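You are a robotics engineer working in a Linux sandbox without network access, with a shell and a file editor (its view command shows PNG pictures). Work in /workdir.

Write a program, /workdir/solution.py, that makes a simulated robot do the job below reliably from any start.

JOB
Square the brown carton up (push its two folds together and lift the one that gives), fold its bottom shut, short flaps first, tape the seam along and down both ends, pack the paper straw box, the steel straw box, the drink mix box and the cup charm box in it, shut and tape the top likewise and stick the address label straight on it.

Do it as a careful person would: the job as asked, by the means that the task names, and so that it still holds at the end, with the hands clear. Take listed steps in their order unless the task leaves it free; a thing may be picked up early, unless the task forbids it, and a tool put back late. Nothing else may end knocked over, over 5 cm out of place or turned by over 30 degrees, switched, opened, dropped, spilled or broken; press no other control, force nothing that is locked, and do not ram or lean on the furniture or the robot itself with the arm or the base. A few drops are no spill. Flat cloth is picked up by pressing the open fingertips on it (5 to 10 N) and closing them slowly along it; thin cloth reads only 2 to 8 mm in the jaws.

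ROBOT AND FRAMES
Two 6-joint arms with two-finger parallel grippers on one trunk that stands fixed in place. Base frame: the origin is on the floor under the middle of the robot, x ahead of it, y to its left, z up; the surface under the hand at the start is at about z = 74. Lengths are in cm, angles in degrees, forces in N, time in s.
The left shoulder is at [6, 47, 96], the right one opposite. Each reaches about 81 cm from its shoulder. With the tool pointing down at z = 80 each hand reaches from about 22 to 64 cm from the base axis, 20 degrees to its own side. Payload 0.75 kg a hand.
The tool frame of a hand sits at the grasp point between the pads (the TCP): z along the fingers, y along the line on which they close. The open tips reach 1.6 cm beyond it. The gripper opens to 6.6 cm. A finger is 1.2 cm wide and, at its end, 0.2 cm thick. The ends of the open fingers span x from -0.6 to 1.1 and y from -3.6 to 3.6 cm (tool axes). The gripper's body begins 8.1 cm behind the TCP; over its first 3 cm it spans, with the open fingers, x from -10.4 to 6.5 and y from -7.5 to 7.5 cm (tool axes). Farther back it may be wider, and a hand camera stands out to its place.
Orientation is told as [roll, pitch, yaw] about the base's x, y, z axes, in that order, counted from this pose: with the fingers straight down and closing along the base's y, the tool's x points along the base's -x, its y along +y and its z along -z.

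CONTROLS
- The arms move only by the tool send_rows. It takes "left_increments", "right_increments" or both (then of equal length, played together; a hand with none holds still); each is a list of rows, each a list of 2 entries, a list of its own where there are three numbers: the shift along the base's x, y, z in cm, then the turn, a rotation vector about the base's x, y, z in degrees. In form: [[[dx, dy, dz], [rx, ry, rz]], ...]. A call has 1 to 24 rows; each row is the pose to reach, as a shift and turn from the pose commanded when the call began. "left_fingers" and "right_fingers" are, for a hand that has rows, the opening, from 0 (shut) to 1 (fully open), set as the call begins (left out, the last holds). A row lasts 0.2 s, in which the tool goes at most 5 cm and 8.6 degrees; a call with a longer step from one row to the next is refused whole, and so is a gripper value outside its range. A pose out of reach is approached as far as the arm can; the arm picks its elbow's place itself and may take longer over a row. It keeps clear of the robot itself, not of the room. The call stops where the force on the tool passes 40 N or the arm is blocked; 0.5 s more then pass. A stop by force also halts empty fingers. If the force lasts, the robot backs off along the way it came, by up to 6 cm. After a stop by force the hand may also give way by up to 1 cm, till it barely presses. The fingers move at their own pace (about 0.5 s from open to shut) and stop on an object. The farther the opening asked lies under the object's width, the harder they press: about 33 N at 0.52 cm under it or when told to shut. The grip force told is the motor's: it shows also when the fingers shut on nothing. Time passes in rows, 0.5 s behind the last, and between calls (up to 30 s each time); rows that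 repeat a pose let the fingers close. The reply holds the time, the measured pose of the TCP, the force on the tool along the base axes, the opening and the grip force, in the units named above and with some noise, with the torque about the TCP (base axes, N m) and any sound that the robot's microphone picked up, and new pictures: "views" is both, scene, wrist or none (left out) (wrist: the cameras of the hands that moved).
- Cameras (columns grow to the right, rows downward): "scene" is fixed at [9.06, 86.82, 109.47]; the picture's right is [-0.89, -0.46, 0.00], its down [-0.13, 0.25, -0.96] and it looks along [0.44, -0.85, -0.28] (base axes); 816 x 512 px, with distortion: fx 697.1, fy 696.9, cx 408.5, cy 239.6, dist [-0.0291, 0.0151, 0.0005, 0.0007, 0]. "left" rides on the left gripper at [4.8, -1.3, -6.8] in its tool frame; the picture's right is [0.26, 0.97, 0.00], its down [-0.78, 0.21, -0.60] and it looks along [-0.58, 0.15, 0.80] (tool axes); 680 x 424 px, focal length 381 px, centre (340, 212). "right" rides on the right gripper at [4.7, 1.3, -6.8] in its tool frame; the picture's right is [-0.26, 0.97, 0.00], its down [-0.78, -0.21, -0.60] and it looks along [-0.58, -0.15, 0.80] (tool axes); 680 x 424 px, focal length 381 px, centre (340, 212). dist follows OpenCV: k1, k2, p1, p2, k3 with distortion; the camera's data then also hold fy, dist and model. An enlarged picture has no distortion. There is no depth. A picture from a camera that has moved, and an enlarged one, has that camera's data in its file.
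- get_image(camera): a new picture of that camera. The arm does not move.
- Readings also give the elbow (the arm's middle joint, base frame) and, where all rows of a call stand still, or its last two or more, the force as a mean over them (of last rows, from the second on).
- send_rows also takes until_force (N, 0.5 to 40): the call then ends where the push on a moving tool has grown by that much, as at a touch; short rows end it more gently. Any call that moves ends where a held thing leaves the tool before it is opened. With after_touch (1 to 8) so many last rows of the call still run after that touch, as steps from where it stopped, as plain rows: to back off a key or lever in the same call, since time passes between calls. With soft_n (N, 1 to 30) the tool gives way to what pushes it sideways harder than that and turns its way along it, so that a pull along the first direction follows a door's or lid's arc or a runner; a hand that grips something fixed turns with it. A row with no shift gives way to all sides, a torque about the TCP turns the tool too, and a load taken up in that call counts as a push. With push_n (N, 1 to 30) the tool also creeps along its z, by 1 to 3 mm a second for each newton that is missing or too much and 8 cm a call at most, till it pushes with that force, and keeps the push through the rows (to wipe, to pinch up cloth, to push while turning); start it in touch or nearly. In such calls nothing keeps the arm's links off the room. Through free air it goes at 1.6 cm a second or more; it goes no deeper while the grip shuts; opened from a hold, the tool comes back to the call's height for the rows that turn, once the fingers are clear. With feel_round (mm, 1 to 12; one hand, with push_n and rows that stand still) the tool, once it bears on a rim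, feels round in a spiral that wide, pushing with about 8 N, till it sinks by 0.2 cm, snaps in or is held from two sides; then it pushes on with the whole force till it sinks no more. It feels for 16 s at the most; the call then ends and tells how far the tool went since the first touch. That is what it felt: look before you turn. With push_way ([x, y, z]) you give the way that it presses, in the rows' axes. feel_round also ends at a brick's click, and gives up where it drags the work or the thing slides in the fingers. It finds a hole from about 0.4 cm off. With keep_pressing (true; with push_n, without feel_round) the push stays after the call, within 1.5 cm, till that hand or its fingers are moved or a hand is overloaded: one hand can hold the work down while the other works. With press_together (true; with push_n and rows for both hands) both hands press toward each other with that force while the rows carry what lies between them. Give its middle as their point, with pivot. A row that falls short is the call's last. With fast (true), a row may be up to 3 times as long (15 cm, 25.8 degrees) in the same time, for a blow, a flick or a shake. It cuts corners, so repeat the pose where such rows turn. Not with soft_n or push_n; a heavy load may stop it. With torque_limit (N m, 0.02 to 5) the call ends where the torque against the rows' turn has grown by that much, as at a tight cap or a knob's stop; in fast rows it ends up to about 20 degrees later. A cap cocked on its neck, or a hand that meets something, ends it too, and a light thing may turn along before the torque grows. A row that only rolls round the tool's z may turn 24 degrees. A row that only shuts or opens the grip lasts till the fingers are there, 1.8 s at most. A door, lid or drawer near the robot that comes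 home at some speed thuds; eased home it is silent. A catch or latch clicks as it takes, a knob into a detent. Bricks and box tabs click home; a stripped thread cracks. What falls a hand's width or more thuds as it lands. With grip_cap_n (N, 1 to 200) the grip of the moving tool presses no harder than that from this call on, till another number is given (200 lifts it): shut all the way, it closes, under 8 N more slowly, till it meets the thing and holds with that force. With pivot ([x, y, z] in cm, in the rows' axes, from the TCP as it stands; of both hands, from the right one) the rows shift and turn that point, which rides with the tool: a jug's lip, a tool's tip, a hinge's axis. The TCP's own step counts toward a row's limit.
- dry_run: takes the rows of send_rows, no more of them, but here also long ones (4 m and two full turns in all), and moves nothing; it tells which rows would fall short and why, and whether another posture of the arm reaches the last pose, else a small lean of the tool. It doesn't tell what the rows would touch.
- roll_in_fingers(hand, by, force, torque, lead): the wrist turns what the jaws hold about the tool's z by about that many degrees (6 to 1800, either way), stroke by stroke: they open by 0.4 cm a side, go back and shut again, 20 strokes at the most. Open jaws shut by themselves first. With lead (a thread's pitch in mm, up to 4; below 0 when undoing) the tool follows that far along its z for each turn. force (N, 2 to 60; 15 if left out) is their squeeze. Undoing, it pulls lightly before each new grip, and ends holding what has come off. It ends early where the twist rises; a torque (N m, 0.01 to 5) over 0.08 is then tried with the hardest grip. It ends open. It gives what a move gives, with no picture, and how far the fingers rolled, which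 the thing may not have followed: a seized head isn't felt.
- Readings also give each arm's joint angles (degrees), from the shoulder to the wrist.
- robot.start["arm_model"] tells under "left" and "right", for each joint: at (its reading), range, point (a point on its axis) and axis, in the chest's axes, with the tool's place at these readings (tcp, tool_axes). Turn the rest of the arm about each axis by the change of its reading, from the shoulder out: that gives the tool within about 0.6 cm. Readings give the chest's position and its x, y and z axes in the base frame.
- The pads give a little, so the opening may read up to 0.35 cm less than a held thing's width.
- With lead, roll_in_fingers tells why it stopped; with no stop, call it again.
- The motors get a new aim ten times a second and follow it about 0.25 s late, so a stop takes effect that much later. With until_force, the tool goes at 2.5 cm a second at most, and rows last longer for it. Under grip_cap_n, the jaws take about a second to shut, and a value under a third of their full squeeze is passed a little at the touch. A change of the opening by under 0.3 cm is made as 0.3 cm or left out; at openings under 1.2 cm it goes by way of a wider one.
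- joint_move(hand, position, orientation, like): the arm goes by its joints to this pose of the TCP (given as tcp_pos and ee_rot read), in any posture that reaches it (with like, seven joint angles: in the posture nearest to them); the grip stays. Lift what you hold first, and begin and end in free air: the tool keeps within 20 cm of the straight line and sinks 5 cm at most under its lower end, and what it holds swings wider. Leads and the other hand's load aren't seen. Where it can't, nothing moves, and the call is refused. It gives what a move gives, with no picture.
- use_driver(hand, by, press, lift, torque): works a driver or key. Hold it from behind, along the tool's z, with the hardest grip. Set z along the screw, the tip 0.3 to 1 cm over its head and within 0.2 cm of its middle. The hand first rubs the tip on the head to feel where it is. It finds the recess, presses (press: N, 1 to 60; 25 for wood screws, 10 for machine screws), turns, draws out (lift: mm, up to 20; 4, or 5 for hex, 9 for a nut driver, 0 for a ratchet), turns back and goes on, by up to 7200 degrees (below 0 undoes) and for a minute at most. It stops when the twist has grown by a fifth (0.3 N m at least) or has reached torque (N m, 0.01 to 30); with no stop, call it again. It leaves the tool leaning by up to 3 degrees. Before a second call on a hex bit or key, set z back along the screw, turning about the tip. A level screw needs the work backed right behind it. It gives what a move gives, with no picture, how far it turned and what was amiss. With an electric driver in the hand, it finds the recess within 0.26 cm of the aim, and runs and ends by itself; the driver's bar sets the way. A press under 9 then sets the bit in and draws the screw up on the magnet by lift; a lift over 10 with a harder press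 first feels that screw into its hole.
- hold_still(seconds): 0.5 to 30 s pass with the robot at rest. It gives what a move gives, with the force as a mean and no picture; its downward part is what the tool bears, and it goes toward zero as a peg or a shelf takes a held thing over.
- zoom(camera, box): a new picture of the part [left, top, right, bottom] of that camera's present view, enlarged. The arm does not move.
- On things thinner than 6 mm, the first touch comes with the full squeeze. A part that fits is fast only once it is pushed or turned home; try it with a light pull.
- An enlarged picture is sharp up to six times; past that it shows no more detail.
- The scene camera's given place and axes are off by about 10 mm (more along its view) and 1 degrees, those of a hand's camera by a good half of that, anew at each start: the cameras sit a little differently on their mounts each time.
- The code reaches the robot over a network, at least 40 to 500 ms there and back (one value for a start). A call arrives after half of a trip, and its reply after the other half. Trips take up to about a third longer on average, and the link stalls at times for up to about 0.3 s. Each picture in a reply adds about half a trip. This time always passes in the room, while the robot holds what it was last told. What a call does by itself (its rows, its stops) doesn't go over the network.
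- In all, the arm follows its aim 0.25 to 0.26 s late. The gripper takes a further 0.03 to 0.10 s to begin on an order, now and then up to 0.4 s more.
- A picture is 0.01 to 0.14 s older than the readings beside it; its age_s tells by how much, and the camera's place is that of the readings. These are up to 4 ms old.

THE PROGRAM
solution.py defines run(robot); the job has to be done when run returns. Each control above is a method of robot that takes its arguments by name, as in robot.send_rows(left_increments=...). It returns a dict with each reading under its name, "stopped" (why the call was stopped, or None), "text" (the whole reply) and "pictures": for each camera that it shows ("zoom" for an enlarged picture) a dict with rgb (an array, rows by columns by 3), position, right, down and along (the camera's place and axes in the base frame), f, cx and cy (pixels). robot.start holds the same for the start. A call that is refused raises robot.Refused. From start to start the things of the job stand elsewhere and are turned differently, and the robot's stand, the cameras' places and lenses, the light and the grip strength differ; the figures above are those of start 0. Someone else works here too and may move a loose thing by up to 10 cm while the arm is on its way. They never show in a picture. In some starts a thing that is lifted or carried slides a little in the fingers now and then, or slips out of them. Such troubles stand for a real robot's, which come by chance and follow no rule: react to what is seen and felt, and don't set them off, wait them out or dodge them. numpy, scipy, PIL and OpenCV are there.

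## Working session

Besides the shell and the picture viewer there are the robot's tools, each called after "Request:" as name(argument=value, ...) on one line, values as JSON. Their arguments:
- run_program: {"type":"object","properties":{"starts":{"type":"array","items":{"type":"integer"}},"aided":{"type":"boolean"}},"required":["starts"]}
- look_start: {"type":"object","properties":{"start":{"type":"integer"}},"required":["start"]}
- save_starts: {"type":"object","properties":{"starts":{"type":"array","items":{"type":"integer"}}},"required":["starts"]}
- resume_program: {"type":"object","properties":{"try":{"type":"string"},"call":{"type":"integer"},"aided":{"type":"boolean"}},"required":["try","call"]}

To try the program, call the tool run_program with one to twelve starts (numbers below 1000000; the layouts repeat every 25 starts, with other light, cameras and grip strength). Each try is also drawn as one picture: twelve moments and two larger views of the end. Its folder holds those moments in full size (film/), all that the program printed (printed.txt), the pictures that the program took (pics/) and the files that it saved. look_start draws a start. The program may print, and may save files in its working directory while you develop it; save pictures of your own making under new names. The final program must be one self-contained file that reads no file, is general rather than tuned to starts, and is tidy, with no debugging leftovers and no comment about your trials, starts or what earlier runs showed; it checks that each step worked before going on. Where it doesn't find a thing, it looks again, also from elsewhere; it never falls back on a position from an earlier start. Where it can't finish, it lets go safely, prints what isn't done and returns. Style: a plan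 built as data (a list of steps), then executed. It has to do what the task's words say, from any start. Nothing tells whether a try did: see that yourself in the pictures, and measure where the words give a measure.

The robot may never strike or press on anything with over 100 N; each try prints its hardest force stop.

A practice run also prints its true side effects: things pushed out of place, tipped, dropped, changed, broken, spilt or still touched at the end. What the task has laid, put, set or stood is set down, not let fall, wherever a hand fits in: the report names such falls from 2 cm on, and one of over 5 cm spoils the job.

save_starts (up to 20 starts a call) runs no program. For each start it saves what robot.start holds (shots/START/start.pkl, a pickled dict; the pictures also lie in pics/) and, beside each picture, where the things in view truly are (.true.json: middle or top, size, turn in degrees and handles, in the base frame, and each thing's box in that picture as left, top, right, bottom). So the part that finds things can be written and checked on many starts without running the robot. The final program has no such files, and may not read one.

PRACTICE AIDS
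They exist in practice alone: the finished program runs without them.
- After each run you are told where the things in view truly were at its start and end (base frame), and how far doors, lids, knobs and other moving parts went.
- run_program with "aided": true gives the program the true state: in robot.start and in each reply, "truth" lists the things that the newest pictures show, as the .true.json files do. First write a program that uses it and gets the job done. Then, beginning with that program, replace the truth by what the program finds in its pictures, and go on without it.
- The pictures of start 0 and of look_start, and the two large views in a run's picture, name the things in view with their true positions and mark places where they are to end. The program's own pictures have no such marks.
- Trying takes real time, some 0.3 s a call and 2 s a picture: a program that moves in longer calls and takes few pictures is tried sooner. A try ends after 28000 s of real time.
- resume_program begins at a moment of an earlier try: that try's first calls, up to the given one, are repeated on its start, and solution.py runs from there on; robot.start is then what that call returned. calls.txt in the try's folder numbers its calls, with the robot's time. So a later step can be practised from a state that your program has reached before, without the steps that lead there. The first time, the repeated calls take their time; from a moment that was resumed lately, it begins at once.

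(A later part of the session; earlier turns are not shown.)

```bash
cd /workdir && wc -l dev/p[0-9]*.py dev/devlib.py && cat dev/p1_rig.py
```

```text
   152 dev/p0_math.py
   250 dev/p1_rig.py
   232 dev/p2_sight.py
   136 dev/p3_things.py
   102 dev/p4_eyes.py
   132 dev/p5_job.py
   253 dev/p6_fold.py
   233 dev/p7_tape.py
   119 dev/p8_pack.py
   115 dev/p8z_label.py
    84 dev/p9_plan.py
   152 dev/devlib.py
  1960 total


# ---------------------------------------------------------------- moving the arms

JOINT_FRICTION = vec(0.23, 0.68, 0.46, 0.18, 0.14, 0.39)  # degrees by which each joint trails its aim
JOINT_SAG = np.array([[0, 0.026, 0.024, 0, 0, 0],  # degrees per cm of lever: of the wrist,
                      [0, 0, 0.01, 0.014, 0.02, 0],  # of the hand's length
                      [0, 0, 0, 0, 0.28, 0.35]])  # and of the tool's x axis
JOINT_GIVE = vec(0.21, 0.21, 0.21, 1.0, 1.0, 1.0)  # degrees per N m
FULL_GAP = 6.6
TIP = 1.6  # the fingertips reach this far beyond the TCP
FLANK = 21  # degrees by which the fingers widen on the side away from the camera
HAND_OUTLINE = np.array([[0, 3.6, TIP], [0, -3.6, TIP], [6.5, 0, -7], [-10.5, 0, -11], [0, 7.5, -8], [0, -7.5, -8],
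                         [0, 0, -24]])


class Trouble(Exception):
    """A step has not worked."""


def sag(hand, joints):
    """The angles by which the aims have to lead for the arm to bear its own weight."""
    def heights(q):
        pose = forward(hand, q)
        return vec(pose.p[2] - HAND_LENGTH * pose.r[2, 2], HAND_LENGTH * pose.r[2, 2], pose.r[2, 0])

    levers = (np.array([heights(joints + step) for step in np.eye(6)]) - heights(joints)) / np.radians(1)
    return (JOINT_SAG * levers.T).sum(axis=0)


def give(hand, joints, point, force):
    """The angles by which the joints yield to a force on a point of the tool."""
    def place(q):
        return forward(hand, q) @ point

    levers = (np.array([place(joints + step) for step in np.eye(6)]) - place(joints)) / np.radians(1) / 100
    return JOINT_GIVE * (levers @ force)


def at_tip(point, axes):
    """The tool pose that has its fingertips at `point`."""
    return Pose(point - TIP * axes[:, 2], axes)


class Push(Pose):
    """A tool pose in which a point of the tool presses with a force."""

    def __init__(self, pose, force, point=TIP * Z):
        super().__init__(pose.p, pose.r)
        self.force, self.point = np.array(force, float), point


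def between(a, b, share):
    """The goal part way from one goal to another."""
    pushes = [goal for goal in (a, b) if isinstance(goal, Push)]
    if not pushes:
        return a.toward(b, share)
    first, last = (getattr(goal, "force", np.zeros(3)) for goal in (a, b))
    return Push(a.toward(b, share), first + share * (last - first), pushes[-1].point)


def sweep(hand, joints, hold, first, last, rows=16):
    """Tool poses that carry a held thing's middle along a straight line while the wrist joints turn evenly."""
    start, end = inverse(hand, first @ hold, joints), inverse(hand, last @ hold, EASY_POSTURE)
    poses = []
    for share in np.linspace(0, 1, rows + 1):
        q, wanted = start + share * (end - start), first.p + share * (last.p - first.p)
        q[:3] = optimize.least_squares(lambda arm: forward(hand, vec(*arm, *q[3:])) @ hold.inv().p - wanted, q[:3]).x
        poses.append(forward(hand, q))
    return poses


def read_pose(reply, hand):
    rot = Rotation.from_euler("xyz", reply[hand + "_ee_rot"], degrees=True).as_matrix()
    return Pose(reply[hand + "_tcp_pos"], rot @ TOOL_DOWN)


def camera_pose(picture):
    axes = np.column_stack([picture["right"], picture["down"], picture["along"]])
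    return Pose(picture["position"], Rotation.from_matrix(axes).as_matrix())


class Arm:
    """Where one hand truly is and is meant to be, and the command that brings the soft joints there."""

    def __init__(self, name, start):
        self.name = name
        self.error = np.zeros(6)  # true joint angles less the read ones
        self.mount = read_pose(start, name).inv() @ camera_pose(start["pictures"][name])
        self.mount_error = Pose()
        self.load = None  # the point of the tool at which a held thing weighs, and its weight
        self.outline = HAND_OUTLINE
        self.read(start)
        self.stand()
        self.sent = Pose(forward(name, self.joints + sag(name, self.joints)).p, TOOL_DOWN)

    def read(self, reply):
        name = self.name
        self.read_joints = inverse(name, read_pose(reply, name), np.delete(reply[name + "_joint angles"], 2))
        self.gap = reply[name + "_finger_gap"]

    @property
    def pose(self):
        return forward(self.name, self.read_joints + self.error)

    def stand(self):
        """Take the present pose as the goal, as the robot does after a stop."""
        self.joints, self.goal = self.read_joints + self.error, self.pose
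        self.lag, self.trim, self.lead = np.zeros(6), np.zeros(6), np.zeros(6)
        self.sent = forward(self.name, self.read_joints)

    def calibrate(self, numbers):
        self.joints = self.joints + numbers[6:] - self.error
        self.mount_error, self.error = Pose(numbers[:3], turn(numbers[3:6])), numbers[6:]
        self.goal = forward(self.name, self.joints)

    def command_for(self, goal):
        joints = inverse(self.name, goal, self.joints)
        self.lag = np.clip(self.lag + 3 * (joints - self.joints), -JOINT_FRICTION, JOINT_FRICTION)
        self.joints, self.goal = joints, goal
        self.lead = self.lag + self.trim + sag(self.name, joints)
        if self.load:
            self.lead -= give(self.name, joints, self.load[0], -Z * self.load[1])
        if isinstance(goal, Push):
            self.lead += give(self.name, joints, goal.point, goal.force)
        return forward(self.name, np.clip(joints - self.error + self.lead, JOINT_LOW + 1, JOINT_HIGH - 1))


class Rig:
    """The two arms, moved by poses."""

    right_limit = -66.0  # the hands keep this side of the wall at the table's right end

    def __init__(self, robot):
        self.robot = robot
        self.arms = {hand: Arm(hand, robot.start) for hand in HANDS}
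        self.left, self.right = self.arms["left"], self.arms["right"]
        self.ceiling = TABLE + 10  # the hands travel above this height
        self.heard = ""

    def in_reach(self, hand, pose):
        """Whether the arm can stand there with room to spare, clear of the trunk and the wall."""
        wrist = pose @ vec(0, 0, -HAND_LENGTH)
        return (np.linalg.norm(wrist - SHOULDER[hand]) < 58 and wrist[0] > np.interp(wrist[2], [100, 112], [21, 13])
                and np.linalg.norm((wrist - SHOULDER[hand])[:2]) > 15 and (pose @ HAND_OUTLINE)[:, 1].min() > self.right_limit)

    def note(self, reply):
        for hand, arm in self.arms.items():
            if hand + "_tcp_pos" in reply:
                arm.read(reply)
        self.heard += "".join(line for line in reply["text"].splitlines() if line.startswith("heard"))
        return reply

    def play(self, paths, gaps=None, **options):
        """Send lists of goal poses, one for each row. Returns why the call was stopped, or None."""
        commands = self.within_row_limits({h: [self.arms[h].command_for(g) for g in path] for h, path in paths.items()})
        fingers = {h + "_fingers": float(np.clip(g / FULL_GAP, 0, 1)) for h, g in (gaps or {}).items()}
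        for first in range(0, max(map(len, commands.values())), 22):
            rows = {}
            for hand, poses in commands.items():
                arm, part = self.arms[hand], poses[first:first + 22]
                rows[hand + "_increments"] = [
                    [(c.p - arm.sent.p).tolist(), turn_vector(c.r @ arm.sent.r.T).tolist()] for c in part]
                arm.sent = part[-1]
            reply = self.note(self.robot.send_rows(**rows, **fingers, **options))
            for hand in commands:
                arm = self.arms[hand]
                if reply["stopped"]:
                    arm.stand()
                elif re.search(rf"{hand} hand out of reach.*\b{len(part)}\b", reply["text"]):
                    arm.sent = forward(hand, arm.read_joints + arm.lead)
            if reply["stopped"]:
                return reply["stopped"]
        return None

    def within_row_limits(self, commands):
        """Split rows that are too long."""
        out = {h: [self.arms[h].sent] for h in commands}
        for row in zip(*commands.values()):
            last = {h: out[h][-1] for h in commands}
            parts = 1 + int(max(np.max(last[h].gap(c) / vec(4.8, 8.0)) for h, c in zip(commands, row)))
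            for hand, pose in zip(commands, row):
                out[hand] += [last[hand].toward(pose, (k + 1) / parts) for k in range(parts)]
        return {h: poses[1:] for h, poses in out.items()}

    def move(self, left=None, right=None, step=4.0, spin=7.0, rest=0, gaps=None, **options):
        """Go straight to a pose, or through a list of them; `step` cm and `spin` degrees a row at most."""
        ways = {h: w if isinstance(w, list) else [w] for h, w in zip(HANDS, (left, right)) if w is not None}
        for hand in gaps or {}:
            ways.setdefault(hand, [self.arms[hand].goal])
        paths = {h: [self.arms[h].goal] for h in ways}
        for leg in range(max(map(len, ways.values()))):
            ends = {h: (paths[h][-1], w[min(leg, len(w) - 1)]) for h, w in ways.items()}
            rows = 1 + int(max(np.max(a.gap(b) / vec(step, spin)) for a, b in ends.values()) - 1e-6)
            rise = max(np.linalg.norm(getattr(b, "force", 0) - getattr(a, "force", 0)) for a, b in ends.values())
            rows = max(rows, int(rise / 4))
            for hand, (a, b) in ends.items():
                paths[hand] += [between(a, b, (k + 1) / rows) for k in range(rows)]
        stopped = self.play({h: p[1:] + p[-1:] * rest for h, p in paths.items()}, gaps, **options)
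        if stopped and "until_force" not in options:
            raise Trouble(f"a move was stopped: {stopped}")
        return stopped

    def travel(self, left=None, right=None, gaps=None):
        """Go joint by joint, above the ceiling, to a pose or to the first of a list in a posture that suits all."""
        ways = {}
        for hand, goal in zip(HANDS, (left, right)):
            if goal is not None:
                arm = self.arms[hand]
                joints = best_posture(hand, goal if isinstance(goal, list) else [goal], arm.joints)[0]
                if joints[4] * arm.joints[4] < 150:
                    self.flip_wrist(arm, joints)
                ways[hand], arm.trim = (arm.joints, joints), np.zeros(6)
        rows = 1 + int(max(np.abs(b - a).max() for a, b in ways.values()) / 6)
        paths = {}
        for hand, (a, b) in ways.items():
            poses = [forward(hand, a + (b - a) * k / rows) for k in range(rows + 1)]
            paths[hand] = [self.lifted(self.arms[hand], pose) for pose in poses] + poses[-1:]
        self.move(**paths, spin=7.7, rest=1, gaps=gaps)

    def lifted(self, arm, pose, spare=0.0):
        return pose + Z * max(0, self.ceiling + spare - (pose @ arm.outline)[:, 2].min())

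    def flip_wrist(self, arm, joints):
        """Rows cannot be trusted to lead through the straight wrist, so the arm goes by its joints."""
        self.move(**{arm.name: self.lifted(arm, arm.goal, 5)})
        goal = self.lifted(arm, forward(arm.name, joints), 5)
        arm.joints, arm.lag, arm.trim = inverse(arm.name, goal, joints), np.zeros(6), np.zeros(6)
        arm.sent = arm.command_for(goal)
        angles = Rotation.from_matrix(arm.sent.r @ TOOL_DOWN).as_euler("xyz", degrees=True)
        reply = self.note(self.robot.joint_move(hand=arm.name, position=arm.sent.p.tolist(), orientation=angles.tolist(),
                                                like=np.insert(arm.joints, 2, 0).tolist()))
        if reply["stopped"]:
            arm.stand()
            raise Trouble(f"the {arm.name} arm was stopped on its way")

    def settle(self, *hands, within=0.15, tries=2):
        """In free air: trim the commands until the hands stand where they are meant to."""
        for _ in range(tries):
            off = [self.arms[h] for h in hands if np.any(self.arms[h].pose.gap(self.arms[h].goal) > vec(within, 0.8))]
            if not off:
                break
            for arm in off:
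                miss = np.clip(arm.joints - arm.read_joints - arm.error, -2, 2)
                arm.trim, arm.lag = arm.trim + 0.8 * miss, np.clip(arm.lag + 1.5 * miss, -JOINT_FRICTION, JOINT_FRICTION)
            self.move(**{arm.name: arm.goal for arm in off}, rest=1)

    def grip(self, rows=4, **gaps):
        options = {k: gaps.pop(k) for k in list(gaps) if k not in HANDS}
        self.move(gaps=gaps, rest=rows - 1, **options)
```

```bash
cd /workdir && cat dev/p0_math.py && cat dev/dg.sh dev/b.sh
```

```text
import re
from functools import partial

import cv2
import numpy as np
from scipy import ndimage, optimize
from scipy.spatial.transform import Rotation

# ---------------------------------------------------------------- geometry

X, Y, Z = np.eye(3)
TABLE = 74.0
TOOL_DOWN = np.diag([-1.0, 1.0, -1.0])
HANDS = ("left", "right")


def vec(*values):
    return np.array(values, float)


def unit(v):
    return np.asarray(v, float) / np.linalg.norm(v)


def turn(axis, degrees=1.0):
    """Rotation matrix of the rotation vector axis * degrees."""
    return cv2.Rodrigues(np.radians(np.asarray(axis, float) * degrees))[0]


def turn_vector(rot):
    return Rotation.from_matrix(rot).as_rotvec(degrees=True)


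def sind(degrees):
    return np.sin(np.radians(degrees))


def cosd(degrees):
    return np.cos(np.radians(degrees))


def atand(y, x):
    return np.degrees(np.arctan2(y, x))


def wrap(degrees, period=360.0):
    return (degrees + period / 2) % period - period / 2


def aim(along, camera_side):
    """Tool axes with the fingers along `along` and the hand camera toward `camera_side`."""
    z = unit(along)
    x = unit(camera_side - z * (camera_side @ z))
    return np.column_stack([x, np.cross(z, x), z])


def lean(toward, degrees, camera_side=None):
    """Tool axes with the fingers pointing down and by some degrees toward a level direction."""
    return aim(-Z * cosd(degrees) + toward * sind(degrees), -toward if camera_side is None else camera_side)


class Pose:
    """A rigid frame; `@` chains frames or carries points into the parent frame."""

    def __init__(self, p=(0, 0, 0), r=np.eye(3)):
        self.p, self.r = np.array(p, float), np.array(r, float)

    def __matmul__(self, other):
        if isinstance(other, Pose):
            return Pose(self.p + self.r @ other.p, self.r @ other.r)
        return np.asarray(other, float) @ self.r.T + self.p

    def __add__(self, shift):
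        return Pose(self.p + shift, self.r)

    def __sub__(self, shift):
        return Pose(self.p - shift, self.r)

    def inv(self):
        return Pose(-self.r.T @ self.p, self.r.T)

    def turned(self, rot, about):
        return Pose(about + rot @ (self.p - about), rot @ self.r)

    def toward(self, other, share):
        return Pose(self.p + share * (other.p - self.p), turn(turn_vector(other.r @ self.r.T), share) @ self.r)

    def gap(self, other):
        """Distance and angle to another pose."""
        return np.linalg.norm(other.p - self.p), np.linalg.norm(turn_vector(other.r @ self.r.T))

    @property
    def yaw(self):
        return atand(self.r[1, 0], self.r[0, 0])


def level(p, yaw):
    return Pose(p, turn(Z, yaw))


# ---------------------------------------------------------------- the arms' kinematics

SHOULDER = {"left": vec(6, 47, 96), "right": vec(6, -47, 96)}
MIRROR = {"left": vec(-1, 1, 1, -1, 1, -1), "right": np.ones(6)}
UPPER_ARM, FOREARM, HAND_LENGTH = vec(5.955, 0, 30), 30.0, 19.97
WRIST_ZERO = np.array([[0.0, 0, 1], [0, 1, 0], [-1, 0, 0]])
EASY_POSTURE = vec(30, 20, 90, 0, 70, 0)
JOINT_LOW, JOINT_HIGH = vec(-175, -104, 16, -175, -105, -175), vec(175, 70, 178, 175, 126, 175)


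def forward(hand, joints):
    q = joints * MIRROR[hand]
    upper = turn(Z, q[0]) @ turn(Y, q[1])
    fore = upper @ turn(Y, q[2] - 90)
    tool = fore @ turn(X, q[3]) @ turn(Y, q[4]) @ turn(X, q[5]) @ WRIST_ZERO
    return Pose(SHOULDER[hand] + upper @ UPPER_ARM + FOREARM * fore[:, 0] + HAND_LENGTH * tool[:, 2], tool)


def postures(hand, pose):
    """The two sets of joint angles, wrist bent either way, that bring the tool to a pose or nearest to it."""
    wrist = pose.p - HAND_LENGTH * pose.r[:, 2] - SHOULDER[hand]
    upper, span = np.linalg.norm(UPPER_ARM), np.linalg.norm(wrist)
    offset = atand(UPPER_ARM[0], UPPER_ARM[2])
    bend = np.degrees(np.arccos(np.clip((span**2 - upper**2 - FOREARM**2) / (2 * upper * FOREARM), -1, 1)))
    pitch = atand(np.hypot(wrist[0], wrist[1]), wrist[2]) - atand(FOREARM * sind(bend), upper + FOREARM * cosd(bend))
    arm = [atand(wrist[1], wrist[0]), pitch - offset, bend + offset]
    m = (turn(Z, arm[0]) @ turn(Y, arm[1] + arm[2] - 90)).T @ pose.r @ WRIST_ZERO.T
    roll, nod, spin = atand(m[1, 0], -m[2, 0]), atand(np.hypot(m[1, 0], m[2, 0]), m[0, 0]), atand(m[0, 1], m[0, 2])
    return [MIRROR[hand] * vec(*arm, *wrap(w)) for w in (vec(roll, nod, spin), vec(roll + 180, -nod, spin + 180))]


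def inverse(hand, pose, near):
    """The joint angles for a tool pose that are reached from `near` without flipping the wrist."""
    return near + min((wrap(q - near) for q in postures(hand, pose)), key=lambda change: np.abs(change).sum())


def joint_margin(joints):
    """Degrees left to the nearest joint's end."""
    return min((joints - JOINT_LOW).min(), (JOINT_HIGH - joints).min())


def best_posture(hand, poses, near=EASY_POSTURE):
    """The joint angles at the first pose from which the arm follows the others best, and its least margin."""
    rated = []
    for first in postures(hand, poses[0]):
        joints, margin = first, 25.0
        for pose in poses:
            joints = inverse(hand, pose, joints)
            margin = min(margin, joint_margin(joints))
        rated.append((margin - 0.02 * np.abs(first - near).sum(), margin, first))
    _, margin, first = max(rated, key=lambda entry: entry[0])
    return first, margin
#!/bin/bash
# digest of runs: troubles, stops, odd sounds
cd /workdir
for d in runs/$1*; do echo "--- $d: $(tail -1 $d/printed.txt)"; awk '/^==/{s=$2" "$3" "$4} /TROUBLE|>> #/{ if ($0 !~ /heard: snap$|stopped in/) print "  ["s"] " substr($0,1,150)}' $d/log.txt; done
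#!/bin/bash
# usage: b.sh exp.py [try ckname]
cd /workdir
cat $(ls dev/p[0-9]*.py) dev/devlib.py | sed 's/undone = Job(robot)/undone = begin(robot)/' > solution.py
if [ -n "$2" ]; then python3 - <<P >> solution.py
import base64,pickle,sys
d=open('runs/$2/ck_$3.pkl','rb').read(); print('RESUME=%r; AFTER="$3"'%base64.b64encode(d)); print('resume $2 call',pickle.loads(d)[0],file=sys.stderr)
P
fi
cat dev/$1 >> solution.py; python3 -m py_compile solution.py; date
```

```bash
cd /workdir && cat dev/p2_sight.py dev/p3_things.py
```

```text
# ---------------------------------------------------------------- fitting block models to pictures

# Hue (degrees in the plane of log colour ratios), its tolerance, and the least strength of each colour.
COLOURS = {"card": (52, 19, 0.19), "orange": (50, 20, 0.42), "red": (3, 18, 0.35), "blue": (-120, 24, 0.28),
           "purple": (-58, 22, 0.12), "tape": (56, 20, 0.62)}
OVER_PRINT = cv2.getStructuringElement(cv2.MORPH_ELLIPSE, (31, 31))  # bridges the printing on a box
CORNERS = np.array([[a, b, c] for a in (-1, 1) for b in (-1, 1) for c in (-1, 1)], float)
EDGES = [(i, j) for i in range(8) for j in range(i) if np.abs(CORNERS[i] - CORNERS[j]).sum() == 2]


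class Block:
    """A box-shaped part of a model, given by two opposite corners in a frame. Colour None only hides things."""

    def __init__(self, frame, low, high, colour):
        low, high = vec(*low), vec(*high)
        self.pose, self.half, self.colour = frame @ Pose((low + high) / 2), np.abs(high - low) / 2, colour


def cast(blocks, origin, rays):
    """For each ray: the index of the block that it meets first (or -1), how far along, and the normal there."""
    first, depth, normal = np.full(len(rays), -1), np.full(len(rays), np.inf), np.zeros((len(rays), 3))
    for index, block in enumerate(blocks):
        start, way = (origin - block.pose.p) @ block.pose.r, rays @ block.pose.r + 1e-12
        entries, exits = np.sort([(-block.half - start) / way, (block.half - start) / way], axis=0)
        near = entries.max(axis=1)
        met = (near < exits.min(axis=1)) & (near > 0) & (near < depth)
        first[met], depth[met], normal[met] = index, near[met], block.pose.r.T[entries.argmax(axis=1)[met]]
    return first, depth, normal


def ramp(value, low, high):
    return np.clip((value - low) / (high - low), 0, 1).astype(np.float32)


def likeness(chroma, colour):
    hue, tolerance, least = COLOURS[colour]
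    return (ramp(np.abs(chroma), 0.6 * least, 1.4 * least)
            * ramp(np.abs(wrap(np.angle(chroma, deg=True) - hue)), 1.3 * tolerance, 0.8 * tolerance))


def sample(image, pixels, outside=0.0):
    flat = pixels.reshape(-1, pixels.shape[-2], 2).astype(np.float32)
    return cv2.remap(image, flat, None, cv2.INTER_LINEAR, borderValue=outside).reshape(pixels.shape[:-1])


class Camera:
    """A pinhole camera."""

    def __init__(self, pose, focus, centre):
        self.pose, self.focus, self.centre = pose, focus, centre

    def project(self, points):
        local = (points - self.pose.p) @ self.pose.r
        return self.centre + self.focus * local[..., :2] / np.maximum(local[..., 2:], 0.5)

    def rays(self, pixels):
        return np.column_stack([(pixels - self.centre) / self.focus, np.ones(len(pixels))]) @ self.pose.r.T


class View:
    """A picture of a hand's camera."""

    def __init__(self, rgb, camera, white=None):
        self.rgb, self.camera = rgb, camera
        log = np.log(cv2.GaussianBlur(self.rgb.astype(np.float32), (0, 0), 1.0) + 8)
        self.light = log.mean(axis=2)
        chroma = log[..., 0] - log[..., 1] + 1j * (log[..., 1] - log[..., 2])
        if white is None:
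            grey = chroma[(np.abs(chroma) < 0.25) & (self.light > np.percentile(self.light, 40))]
            white = np.median(grey.real) + 1j * np.median(grey.imag) if grey.size else 0
        self.white, self.chroma = white, chroma - white
        shade = np.percentile(self.light, 85) - self.light
        paled = ramp(shade, 0.4, 0.9)  # card in the shade shows less colour and more grain
        card = likeness(self.chroma + paled * (1.7 * ndimage.gaussian_filter(self.chroma, 1.3) - self.chroma), "card")
        dark = (shade > 0.75) & (np.abs(self.chroma) < 0.33) & (card < 0.5)
        self.clear = 1 - cv2.morphologyEx(dark.astype(np.float32), cv2.MORPH_OPEN, np.ones((7, 7)))
        self.shares = {"card": card}

    def share(self, colour):
        """How much each pixel looks like a colour, from 0 to 1."""
        if colour == "white" and colour not in self.shares:
            paper = cv2.morphologyEx(self.light, cv2.MORPH_CLOSE, np.ones((9, 9)))
            table = np.median(self.light[self.clear > 0])
            self.shares[colour] = ramp(paper, table + 0.05, table + 0.22) * ramp(np.abs(self.chroma), 0.3, 0.2)
        if colour not in self.shares:
            share = likeness(self.chroma, colour)
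            solid = cv2.morphologyEx(share * self.clear, cv2.MORPH_OPEN, np.ones((3, 3)))
            self.shares[colour] = np.maximum(share, cv2.morphologyEx(solid, cv2.MORPH_CLOSE, OVER_PRINT))
        return self.shares[colour]

    def usable(self, colour):
        """Dark patches are taken for the robot and left out, except round the label, which lies on a dark feeder."""
        return np.ones_like(self.clear) if colour == "white" else self.clear

    def slide_score(self, blocks, about, moves):
        """How well the coloured blocks match the picture after each (dx, dy, turn about `about`)."""
        outline = self.camera.project(np.vstack([b.pose @ (CORNERS * b.half) for b in blocks if b.colour]))
        low, high = np.maximum(outline.min(axis=0), -200) - 20, np.minimum(outline.max(axis=0), 900) + 20
        if np.any(high <= low):
            return np.zeros(len(moves))
        cell = max(3.0, np.sqrt(np.prod(high - low) / 900))
        grid = np.stack(np.meshgrid(*(np.arange(a, b, cell) for a, b in zip(low, high))), axis=-1)
        rays = self.camera.rays(grid.reshape(-1, 2))
        first, depth, _ = cast(blocks, self.camera.pose.p, rays)
        colours = np.array([b.colour or "" for b in blocks] + [""])[first].reshape(grid.shape[:2])
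        score, total = np.zeros(len(moves)), 1e-6
        spin = np.exp(1j * np.radians(moves[:, 2:]))
        for colour in set(colours.ravel()) - {""}:
            away, nearest = ndimage.distance_transform_edt(colours != colour, return_indices=True)
            used = (away <= 2).ravel() & ((first < 0) | (colours != "").ravel())
            reach = depth.reshape(away.shape)[tuple(nearest)].ravel()
            points = self.camera.pose.p + rays[used] * reach[used, None]
            flat = ((points[:, 0] - about[0]) + 1j * (points[:, 1] - about[1])) * spin
            moved = np.stack(np.broadcast_arrays(flat.real + about[0] + moves[:, :1], flat.imag + about[1] + moves[:, 1:2],
                                                 points[:, 2]), axis=-1)
            evidence = cv2.blur((2 * self.share(colour) - 1) * self.usable(colour), (int(cell), int(cell)))
            inside = away.ravel()[used] == 0
            weights = np.where(inside, 1.0, -min(1.0, 0.6 * inside.sum() / max(1, (~inside).sum())))
            score += sample(evidence, self.camera.project(moved)) @ weights
            total += used.sum()
        return score / total

    def edge_matches(self, blocks, camera, reach):
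        """Points on the model's visible edges, and the places across the edge where the picture shows them."""
        owner, local, along = [], [], []
        usable = self.usable(blocks[0].colour)
        for index, block in enumerate(blocks):
            for i, j in EDGES if block.colour else ():
                a, b = CORNERS[i] * block.half, CORNERS[j] * block.half
                count = int(np.linalg.norm(b - a) / 0.8)
                owner += [index] * count
                local += [(a + (b - a) * (k + 0.5) / count) / block.half for k in range(count)]
                along += [block.pose.r @ unit(b - a)] * count
        owner, local, along = np.array(owner), np.array(local), np.array(along)
        points = block_points(blocks, owner, local)
        pixels = camera.project(points)
        tangent = camera.project(points + 0.2 * along) - pixels
        length = np.linalg.norm(tangent, axis=1)
        across = tangent[:, ::-1] * vec(1, -1) / (length[:, None] + 1e-9)
        distance = (points - camera.pose.p) @ camera.pose.r[:, 2]
        sides = [cast(blocks, camera.pose.p, camera.rays(pixels + side * across)) for side in (-1.2, 1.2)]
        (one, near_one, face_one), (two, near_two, face_two) = sides
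        names = np.array([b.colour or "hidden" for b in blocks] + [""])
        bent = ((np.abs((face_one * face_two).sum(axis=1)) < 0.8) | (names[one] != names[two])
                | (np.maximum(near_one, near_two) > distance + 2))
        seen = ((np.minimum(near_one, near_two) > distance - 0.6) & ((one == owner) | (two == owner)) & bent
                & (length > 0.3) & (distance > 4) & (names[one] != "hidden") & (names[two] != "hidden")
                & (sample(usable, pixels[None])[0] > 0.5))
        if not seen.any():
            return owner[:0], local[:0], pixels[:0], across[:0], np.zeros(0), 0
        owner, local, pixels, across, one, two = (a[seen] for a in (owner, local, pixels, across, one, two))
        offsets = np.arange(-reach - 3, reach + 4)
        lines = pixels[:, None] + offsets[:, None] * across[:, None]

        def step(profile):
            return (profile[:, 4:-2] + profile[:, 5:-1] - profile[:, 1:-5] - profile[:, 2:-4]) / 2

        shade = np.tanh(np.abs(step(sample(self.light, lines))) / 0.3)
        sign = (names[two] == names[owner]).astype(float) - (names[one] == names[owner])
        response = shade * np.where(sign == 0, 0.6, 0.25)[:, None]
        for colour in set(names[owner]):
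            mine = names[owner] == colour
            change = step(sample(self.share(colour), lines[mine]))
            response[mine] += np.where(sign[mine, None] == 0, -np.abs(change), sign[mine, None] * change)
        response *= ndimage.minimum_filter1d(sample(usable, lines), 7)[:, 3:-3]
        best = (response * np.exp(-0.5 * (offsets[3:-3] / reach) ** 2)).argmax(axis=1).clip(1, 2 * reach - 1)
        before, peak, after = (response[np.arange(len(best)), best + k] for k in (-1, 0, 1))
        found = best - reach + np.clip((after - before) / (2 * np.maximum(2 * peak - before - after, 1e-3)), -1, 1)
        return owner, local, pixels + found[:, None] * across, across, ramp(peak, 0.08, 0.7), np.abs(sign)


def block_points(blocks, owner, local):
    places, axes = np.array([b.pose.p for b in blocks]), np.array([b.pose.r * b.half for b in blocks])
    return places[owner] + np.einsum("nij,nj->ni", axes[owner], local)


def fit_edges(views, build, guess, spread, start=None, reaches=(14, 10, 7, 5, 4, 3)):
    """Fit numbers to pictures. build(numbers) gives each view's camera pose and blocks.

    Returns the numbers, their uncertainty, and the share of the visible outline that the pictures bear out.
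    """
    numbers = guess if start is None else start
    for reach in reaches:
        matches = [view.edge_matches(blocks, camera, reach) for view, (camera, blocks) in zip(views, build(numbers))]

        def misses(values):
            return np.concatenate([((camera.project(block_points(blocks, m[0], m[1])) - m[2]) * m[3]).sum(axis=1)
                                   for (camera, blocks), m in zip(build(values), matches)])

        miss, trust = misses(numbers), np.concatenate([m[4] for m in matches])
        slopes = np.column_stack([(misses(numbers + nudge) - miss) / 0.01 for nudge in np.diag(0.01 * spread)])
        change = np.zeros(len(guess))
        for scale in reach * vec(0.6, 0.4, 0.3, 0.3):
            weight = trust / (1 + ((miss + slopes @ change) / scale) ** 2) ** 2 / 6
            stiffness = slopes.T @ (slopes * weight[:, None]) + np.eye(len(guess))
            change = -np.linalg.solve(stiffness, slopes.T @ (weight * miss) + (numbers - guess) / spread)
        numbers = numbers + change * spread
    outline = np.concatenate([m[5] * np.ones(len(m[4])) for m in matches])
    support = (outline * trust * (np.abs(miss + slopes @ change) < 2)).sum() / (outline.sum() + 4)
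    return numbers, spread * np.sqrt(np.diag(np.linalg.inv(stiffness))), support


def slide(views, blocks, pose, reach, swing):
    """The pose on the table, within a reach and a turn of the given one, at which the blocks match best."""
    pitch = max(0.6, reach / 10)
    shifts = pitch * np.arange(-round(reach / pitch), round(reach / pitch) + 1)
    turns = np.linspace(-swing, swing, 2 * int(np.ceil(swing / 6)) + 1)
    moves = np.stack(np.meshgrid(shifts, shifts, turns), axis=-1).reshape(-1, 3)
    score = sum(view.slide_score(blocks, pose.p, moves) for view in views)
    return slid(pose, moves[np.argmax(score - 1e-4 * np.abs(moves).sum(axis=1))])


def slid(pose, move):
    return pose.turned(turn(Z, move[2]), pose.p) + vec(move[0], move[1], 0)


def place(views, blocks_at, pose, reach=3.0, swing=8.0, shape=(), leeway=()):
    """Find a thing on the table. blocks_at(pose, *shape) is its model; its shape numbers are fitted too."""
    if reach > 6:
        pose = slide(views, blocks_at(pose, *shape), pose, reach, swing)
        reach, swing = 2.0, max(6.0, swing / 2)
    if reach:
        pose = slide(views, blocks_at(pose, *shape), pose, reach, swing)

    def build(numbers):
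        blocks = blocks_at(slid(pose, numbers), *numbers[3:])
        return [(view.camera, blocks) for view in views]

    numbers, _, support = fit_edges(views, build, vec(0, 0, 0, *shape), vec(1.5, 1.5, 6, *leeway), reaches=(10, 7, 5, 3, 3))
    return slid(pose, numbers), numbers[3:], support


# ---------------------------------------------------------------- the carton

LENGTH, WIDTH, HEIGHT, FLAP, BOARD = 21.0, 14.0, 9.6, 7.0, 0.36
WALLS = ("front", "left", "back", "right")
LONG, SHORT = ("front", "back"), ("left", "right")
ENDS = {"bottom": -1, "top": 1}


class Carton:
    """The carton's own frame: x toward its left wall, y toward its back wall, z from its bottom to its top.

    `opening` is the angle between the front and the end walls (0 flat, 90 square); flaps count from
    0 (in line with the wall) to 90 (shut).
    """

    def __init__(self, pose, opening=90.0, flaps=None):
        self.pose, self.opening = pose, opening
        self.flaps = dict(flaps or {(wall, end): 0.0 for wall in WALLS for end in ENDS})

    def wall(self, name):
        """A frame in the middle of the wall's board: x along the wall, y inward, z toward the top."""
        across = vec(-cosd(self.opening), sind(self.opening), 0)
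        middle, along = {"front": (-WIDTH / 2 * across, X), "left": (LENGTH / 2 * X, across),
                         "back": (WIDTH / 2 * across, -X), "right": (-LENGTH / 2 * X, -across)}[name]
        inward = np.cross(Z, along)
        return self.pose @ Pose(middle - inward * BOARD / 2, np.column_stack([along, inward, Z]))

    def flap(self, wall, end, angle=None):
        """A frame in the middle of the flap's crease: x along it, y to the inner face, z to the free edge."""
        sign = ENDS[end]
        crease = Pose(Z * sign * (HEIGHT / 2 - (BOARD if wall in SHORT else 0)), np.diag([sign, 1, sign]))
        return self.wall(wall) @ crease @ Pose(r=turn(X, -(self.flaps[wall, end] if angle is None else angle)))

    def blocks(self):
        parts = []
        for name in WALLS:
            wall, half = self.wall(name), (LENGTH if name in LONG else WIDTH) / 2
            parts.append(Block(wall, (-half, -BOARD / 2, -HEIGHT / 2), (half, BOARD / 2, HEIGHT / 2), "card"))
            half -= BOARD
            parts += [Block(self.flap(name, end), (-half, -BOARD / 2, 0), (half, BOARD / 2, FLAP), "card") for end in ENDS]
        return parts

    def moved(self, pose):
        return Carton(pose, self.opening, self.flaps)

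    def opened(self, opening):
        """The same carton at another opening, its front wall where it was."""
        shift = vec(cosd(self.opening) - cosd(opening), sind(opening) - sind(self.opening), 0) * WIDTH / 2
        return Carton(self.pose @ Pose(shift), opening, self.flaps)

    def bent(self, flaps):
        return Carton(self.pose, self.opening, {**self.flaps, **flaps})

    def upright(self):
        """For a standing carton: the level frame in its middle with x away from the robot and y along the seam."""
        return level(self.pose.p, wrap(self.pose.yaw - 90, 180))

    def sides(self):
        """For a standing carton: the walls on the robot's left and right, the near one and the far one."""
        return SHORT[::int(np.sign(self.pose.r[1, 0]))] + LONG[::int(np.sign(self.pose.r[0, 1]))]

    def footing(self):
        """For a carton that lies on its front wall: the level frame on the table under that wall's middle."""
        return level((*self.wall("front").p[:2], TABLE), self.pose.yaw - 90)


def fit_carton(views, known, reach, swing, loose=()):
    """Fit the carton's place and opening to pictures, and the angles of the flaps that are named as loose."""
    def model(pose, opening, *angles):
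        return known.moved(pose).opened(opening).bent(dict(zip(loose, angles)))

    def blocks(*numbers):
        return model(*numbers).blocks()

    def agreement(angles):
        trusts = [view.edge_matches(blocks(pose, *angles), view.camera, 4)[4] for view in views]
        return (np.concatenate(trusts) - 0.3).sum() - 0.03 * np.abs(angles - expected).sum()

    expected = vec(known.opening, *(known.flaps[flap] for flap in loose))
    give_way = 6 if known.opening > 10 else 0.3
    pose, angles, support = place(views, lambda at, opening: blocks(at, opening, *expected[1:]), known.pose, reach, swing,
                                  expected[:1], [give_way])
    angles = vec(*angles, *expected[1:])
    for flap in np.eye(len(angles), dtype=bool)[1:]:
        angles = max((np.where(flap, angle, angles) for angle in range(-80, 106, 5)), key=agreement)
    if loose:
        pose, angles, support = place(views, blocks, pose, 0, 0, angles, [give_way] + [6] * len(loose))
    return model(pose, *angles), support


def flat_carton(pose):
    """The folded carton whose middle lies at a level pose, its top flaps toward that pose's x."""
    return Carton(pose @ Pose((0, 0, 0.6), np.column_stack([Y, Z, X])), 2.0)


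# ---------------------------------------------------------------- the tape gun, the goods and the label

GUN_ROLL, GUN_ROLLER, GUN_NOSE = vec(3.76, 1.09, 0), vec(14.05, -4.9, 0.2), vec(14.5, -5, -2.9)
GUN_REST, GUN_WEIGHT, ROLLER_RADIUS = 2.9, 4.9, 1.25
GOODS = {"steel straw box": (vec(16, 4, 2.4), "blue"), "paper straw box": (vec(16, 4, 3.2), "red"),
         "drink mix box": (vec(7, 4.5, 3.6), "orange"), "cup charm box": (vec(6, 4.5, 3), "purple")}
TRAY_FLOOR = TABLE + 0.4
LABEL, FEEDER_TOP = vec(11.4, 7.6, 0.02), TABLE + 7.5


def disc(frame, radius, low, high, colour):
    half = radius * vec(cosd(15), sind(15)) * 1.01
    return [Block(frame @ level((0, 0, 0), a), (*-half, low), (*half, high), colour) for a in range(0, 180, 30)]


def gun_blocks(pose, roll="card"):
    """The gun lies on its side: x from the handle to the nose, y from the roller to the tape roll."""
    axle = pose @ Pose(GUN_ROLL)
    handle = Block(pose, (-15.05, -2.7, -1.6), (-2.1, -0.68, 1.6), "red")
    return [handle] + disc(axle, 5.42, -2.15, 2.65, roll) + disc(axle, 3.8, -2.25, 2.75, "red")


def hanging_gun_blocks(pose):
    """The gun with its grey side plate and the tape that runs from its roll round the roller to the blade."""
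    def ribbon(first, last):
        length, heading = np.linalg.norm(last - first), atand(*(last - first)[::-1])
        return Block(pose @ level((*first, 0), heading), (0, -0.05, -2.15), (length, 0.05, 2.65), "tape")

    plate = [Block(pose, (-2.6, -3.4, -3), (7, 2, -2.35), None), Block(pose @ level((6, -0.7, 0), -28), (0, -2.2, -3), (10, 2, -2.35), None)]
    return gun_blocks(pose, "tape") + plate + [ribbon(vec(8.64, 3.44), vec(12.92, -5.44)), ribbon(vec(15, -4), vec(12.6, -2.1))]


def goods_blocks(name, pose):
    size, colour = GOODS[name]
    return [Block(pose, -size / 2, size / 2, colour)]


def label_blocks(pose):
    return [Block(pose, -LABEL / 2, LABEL / 2, "white")]
```

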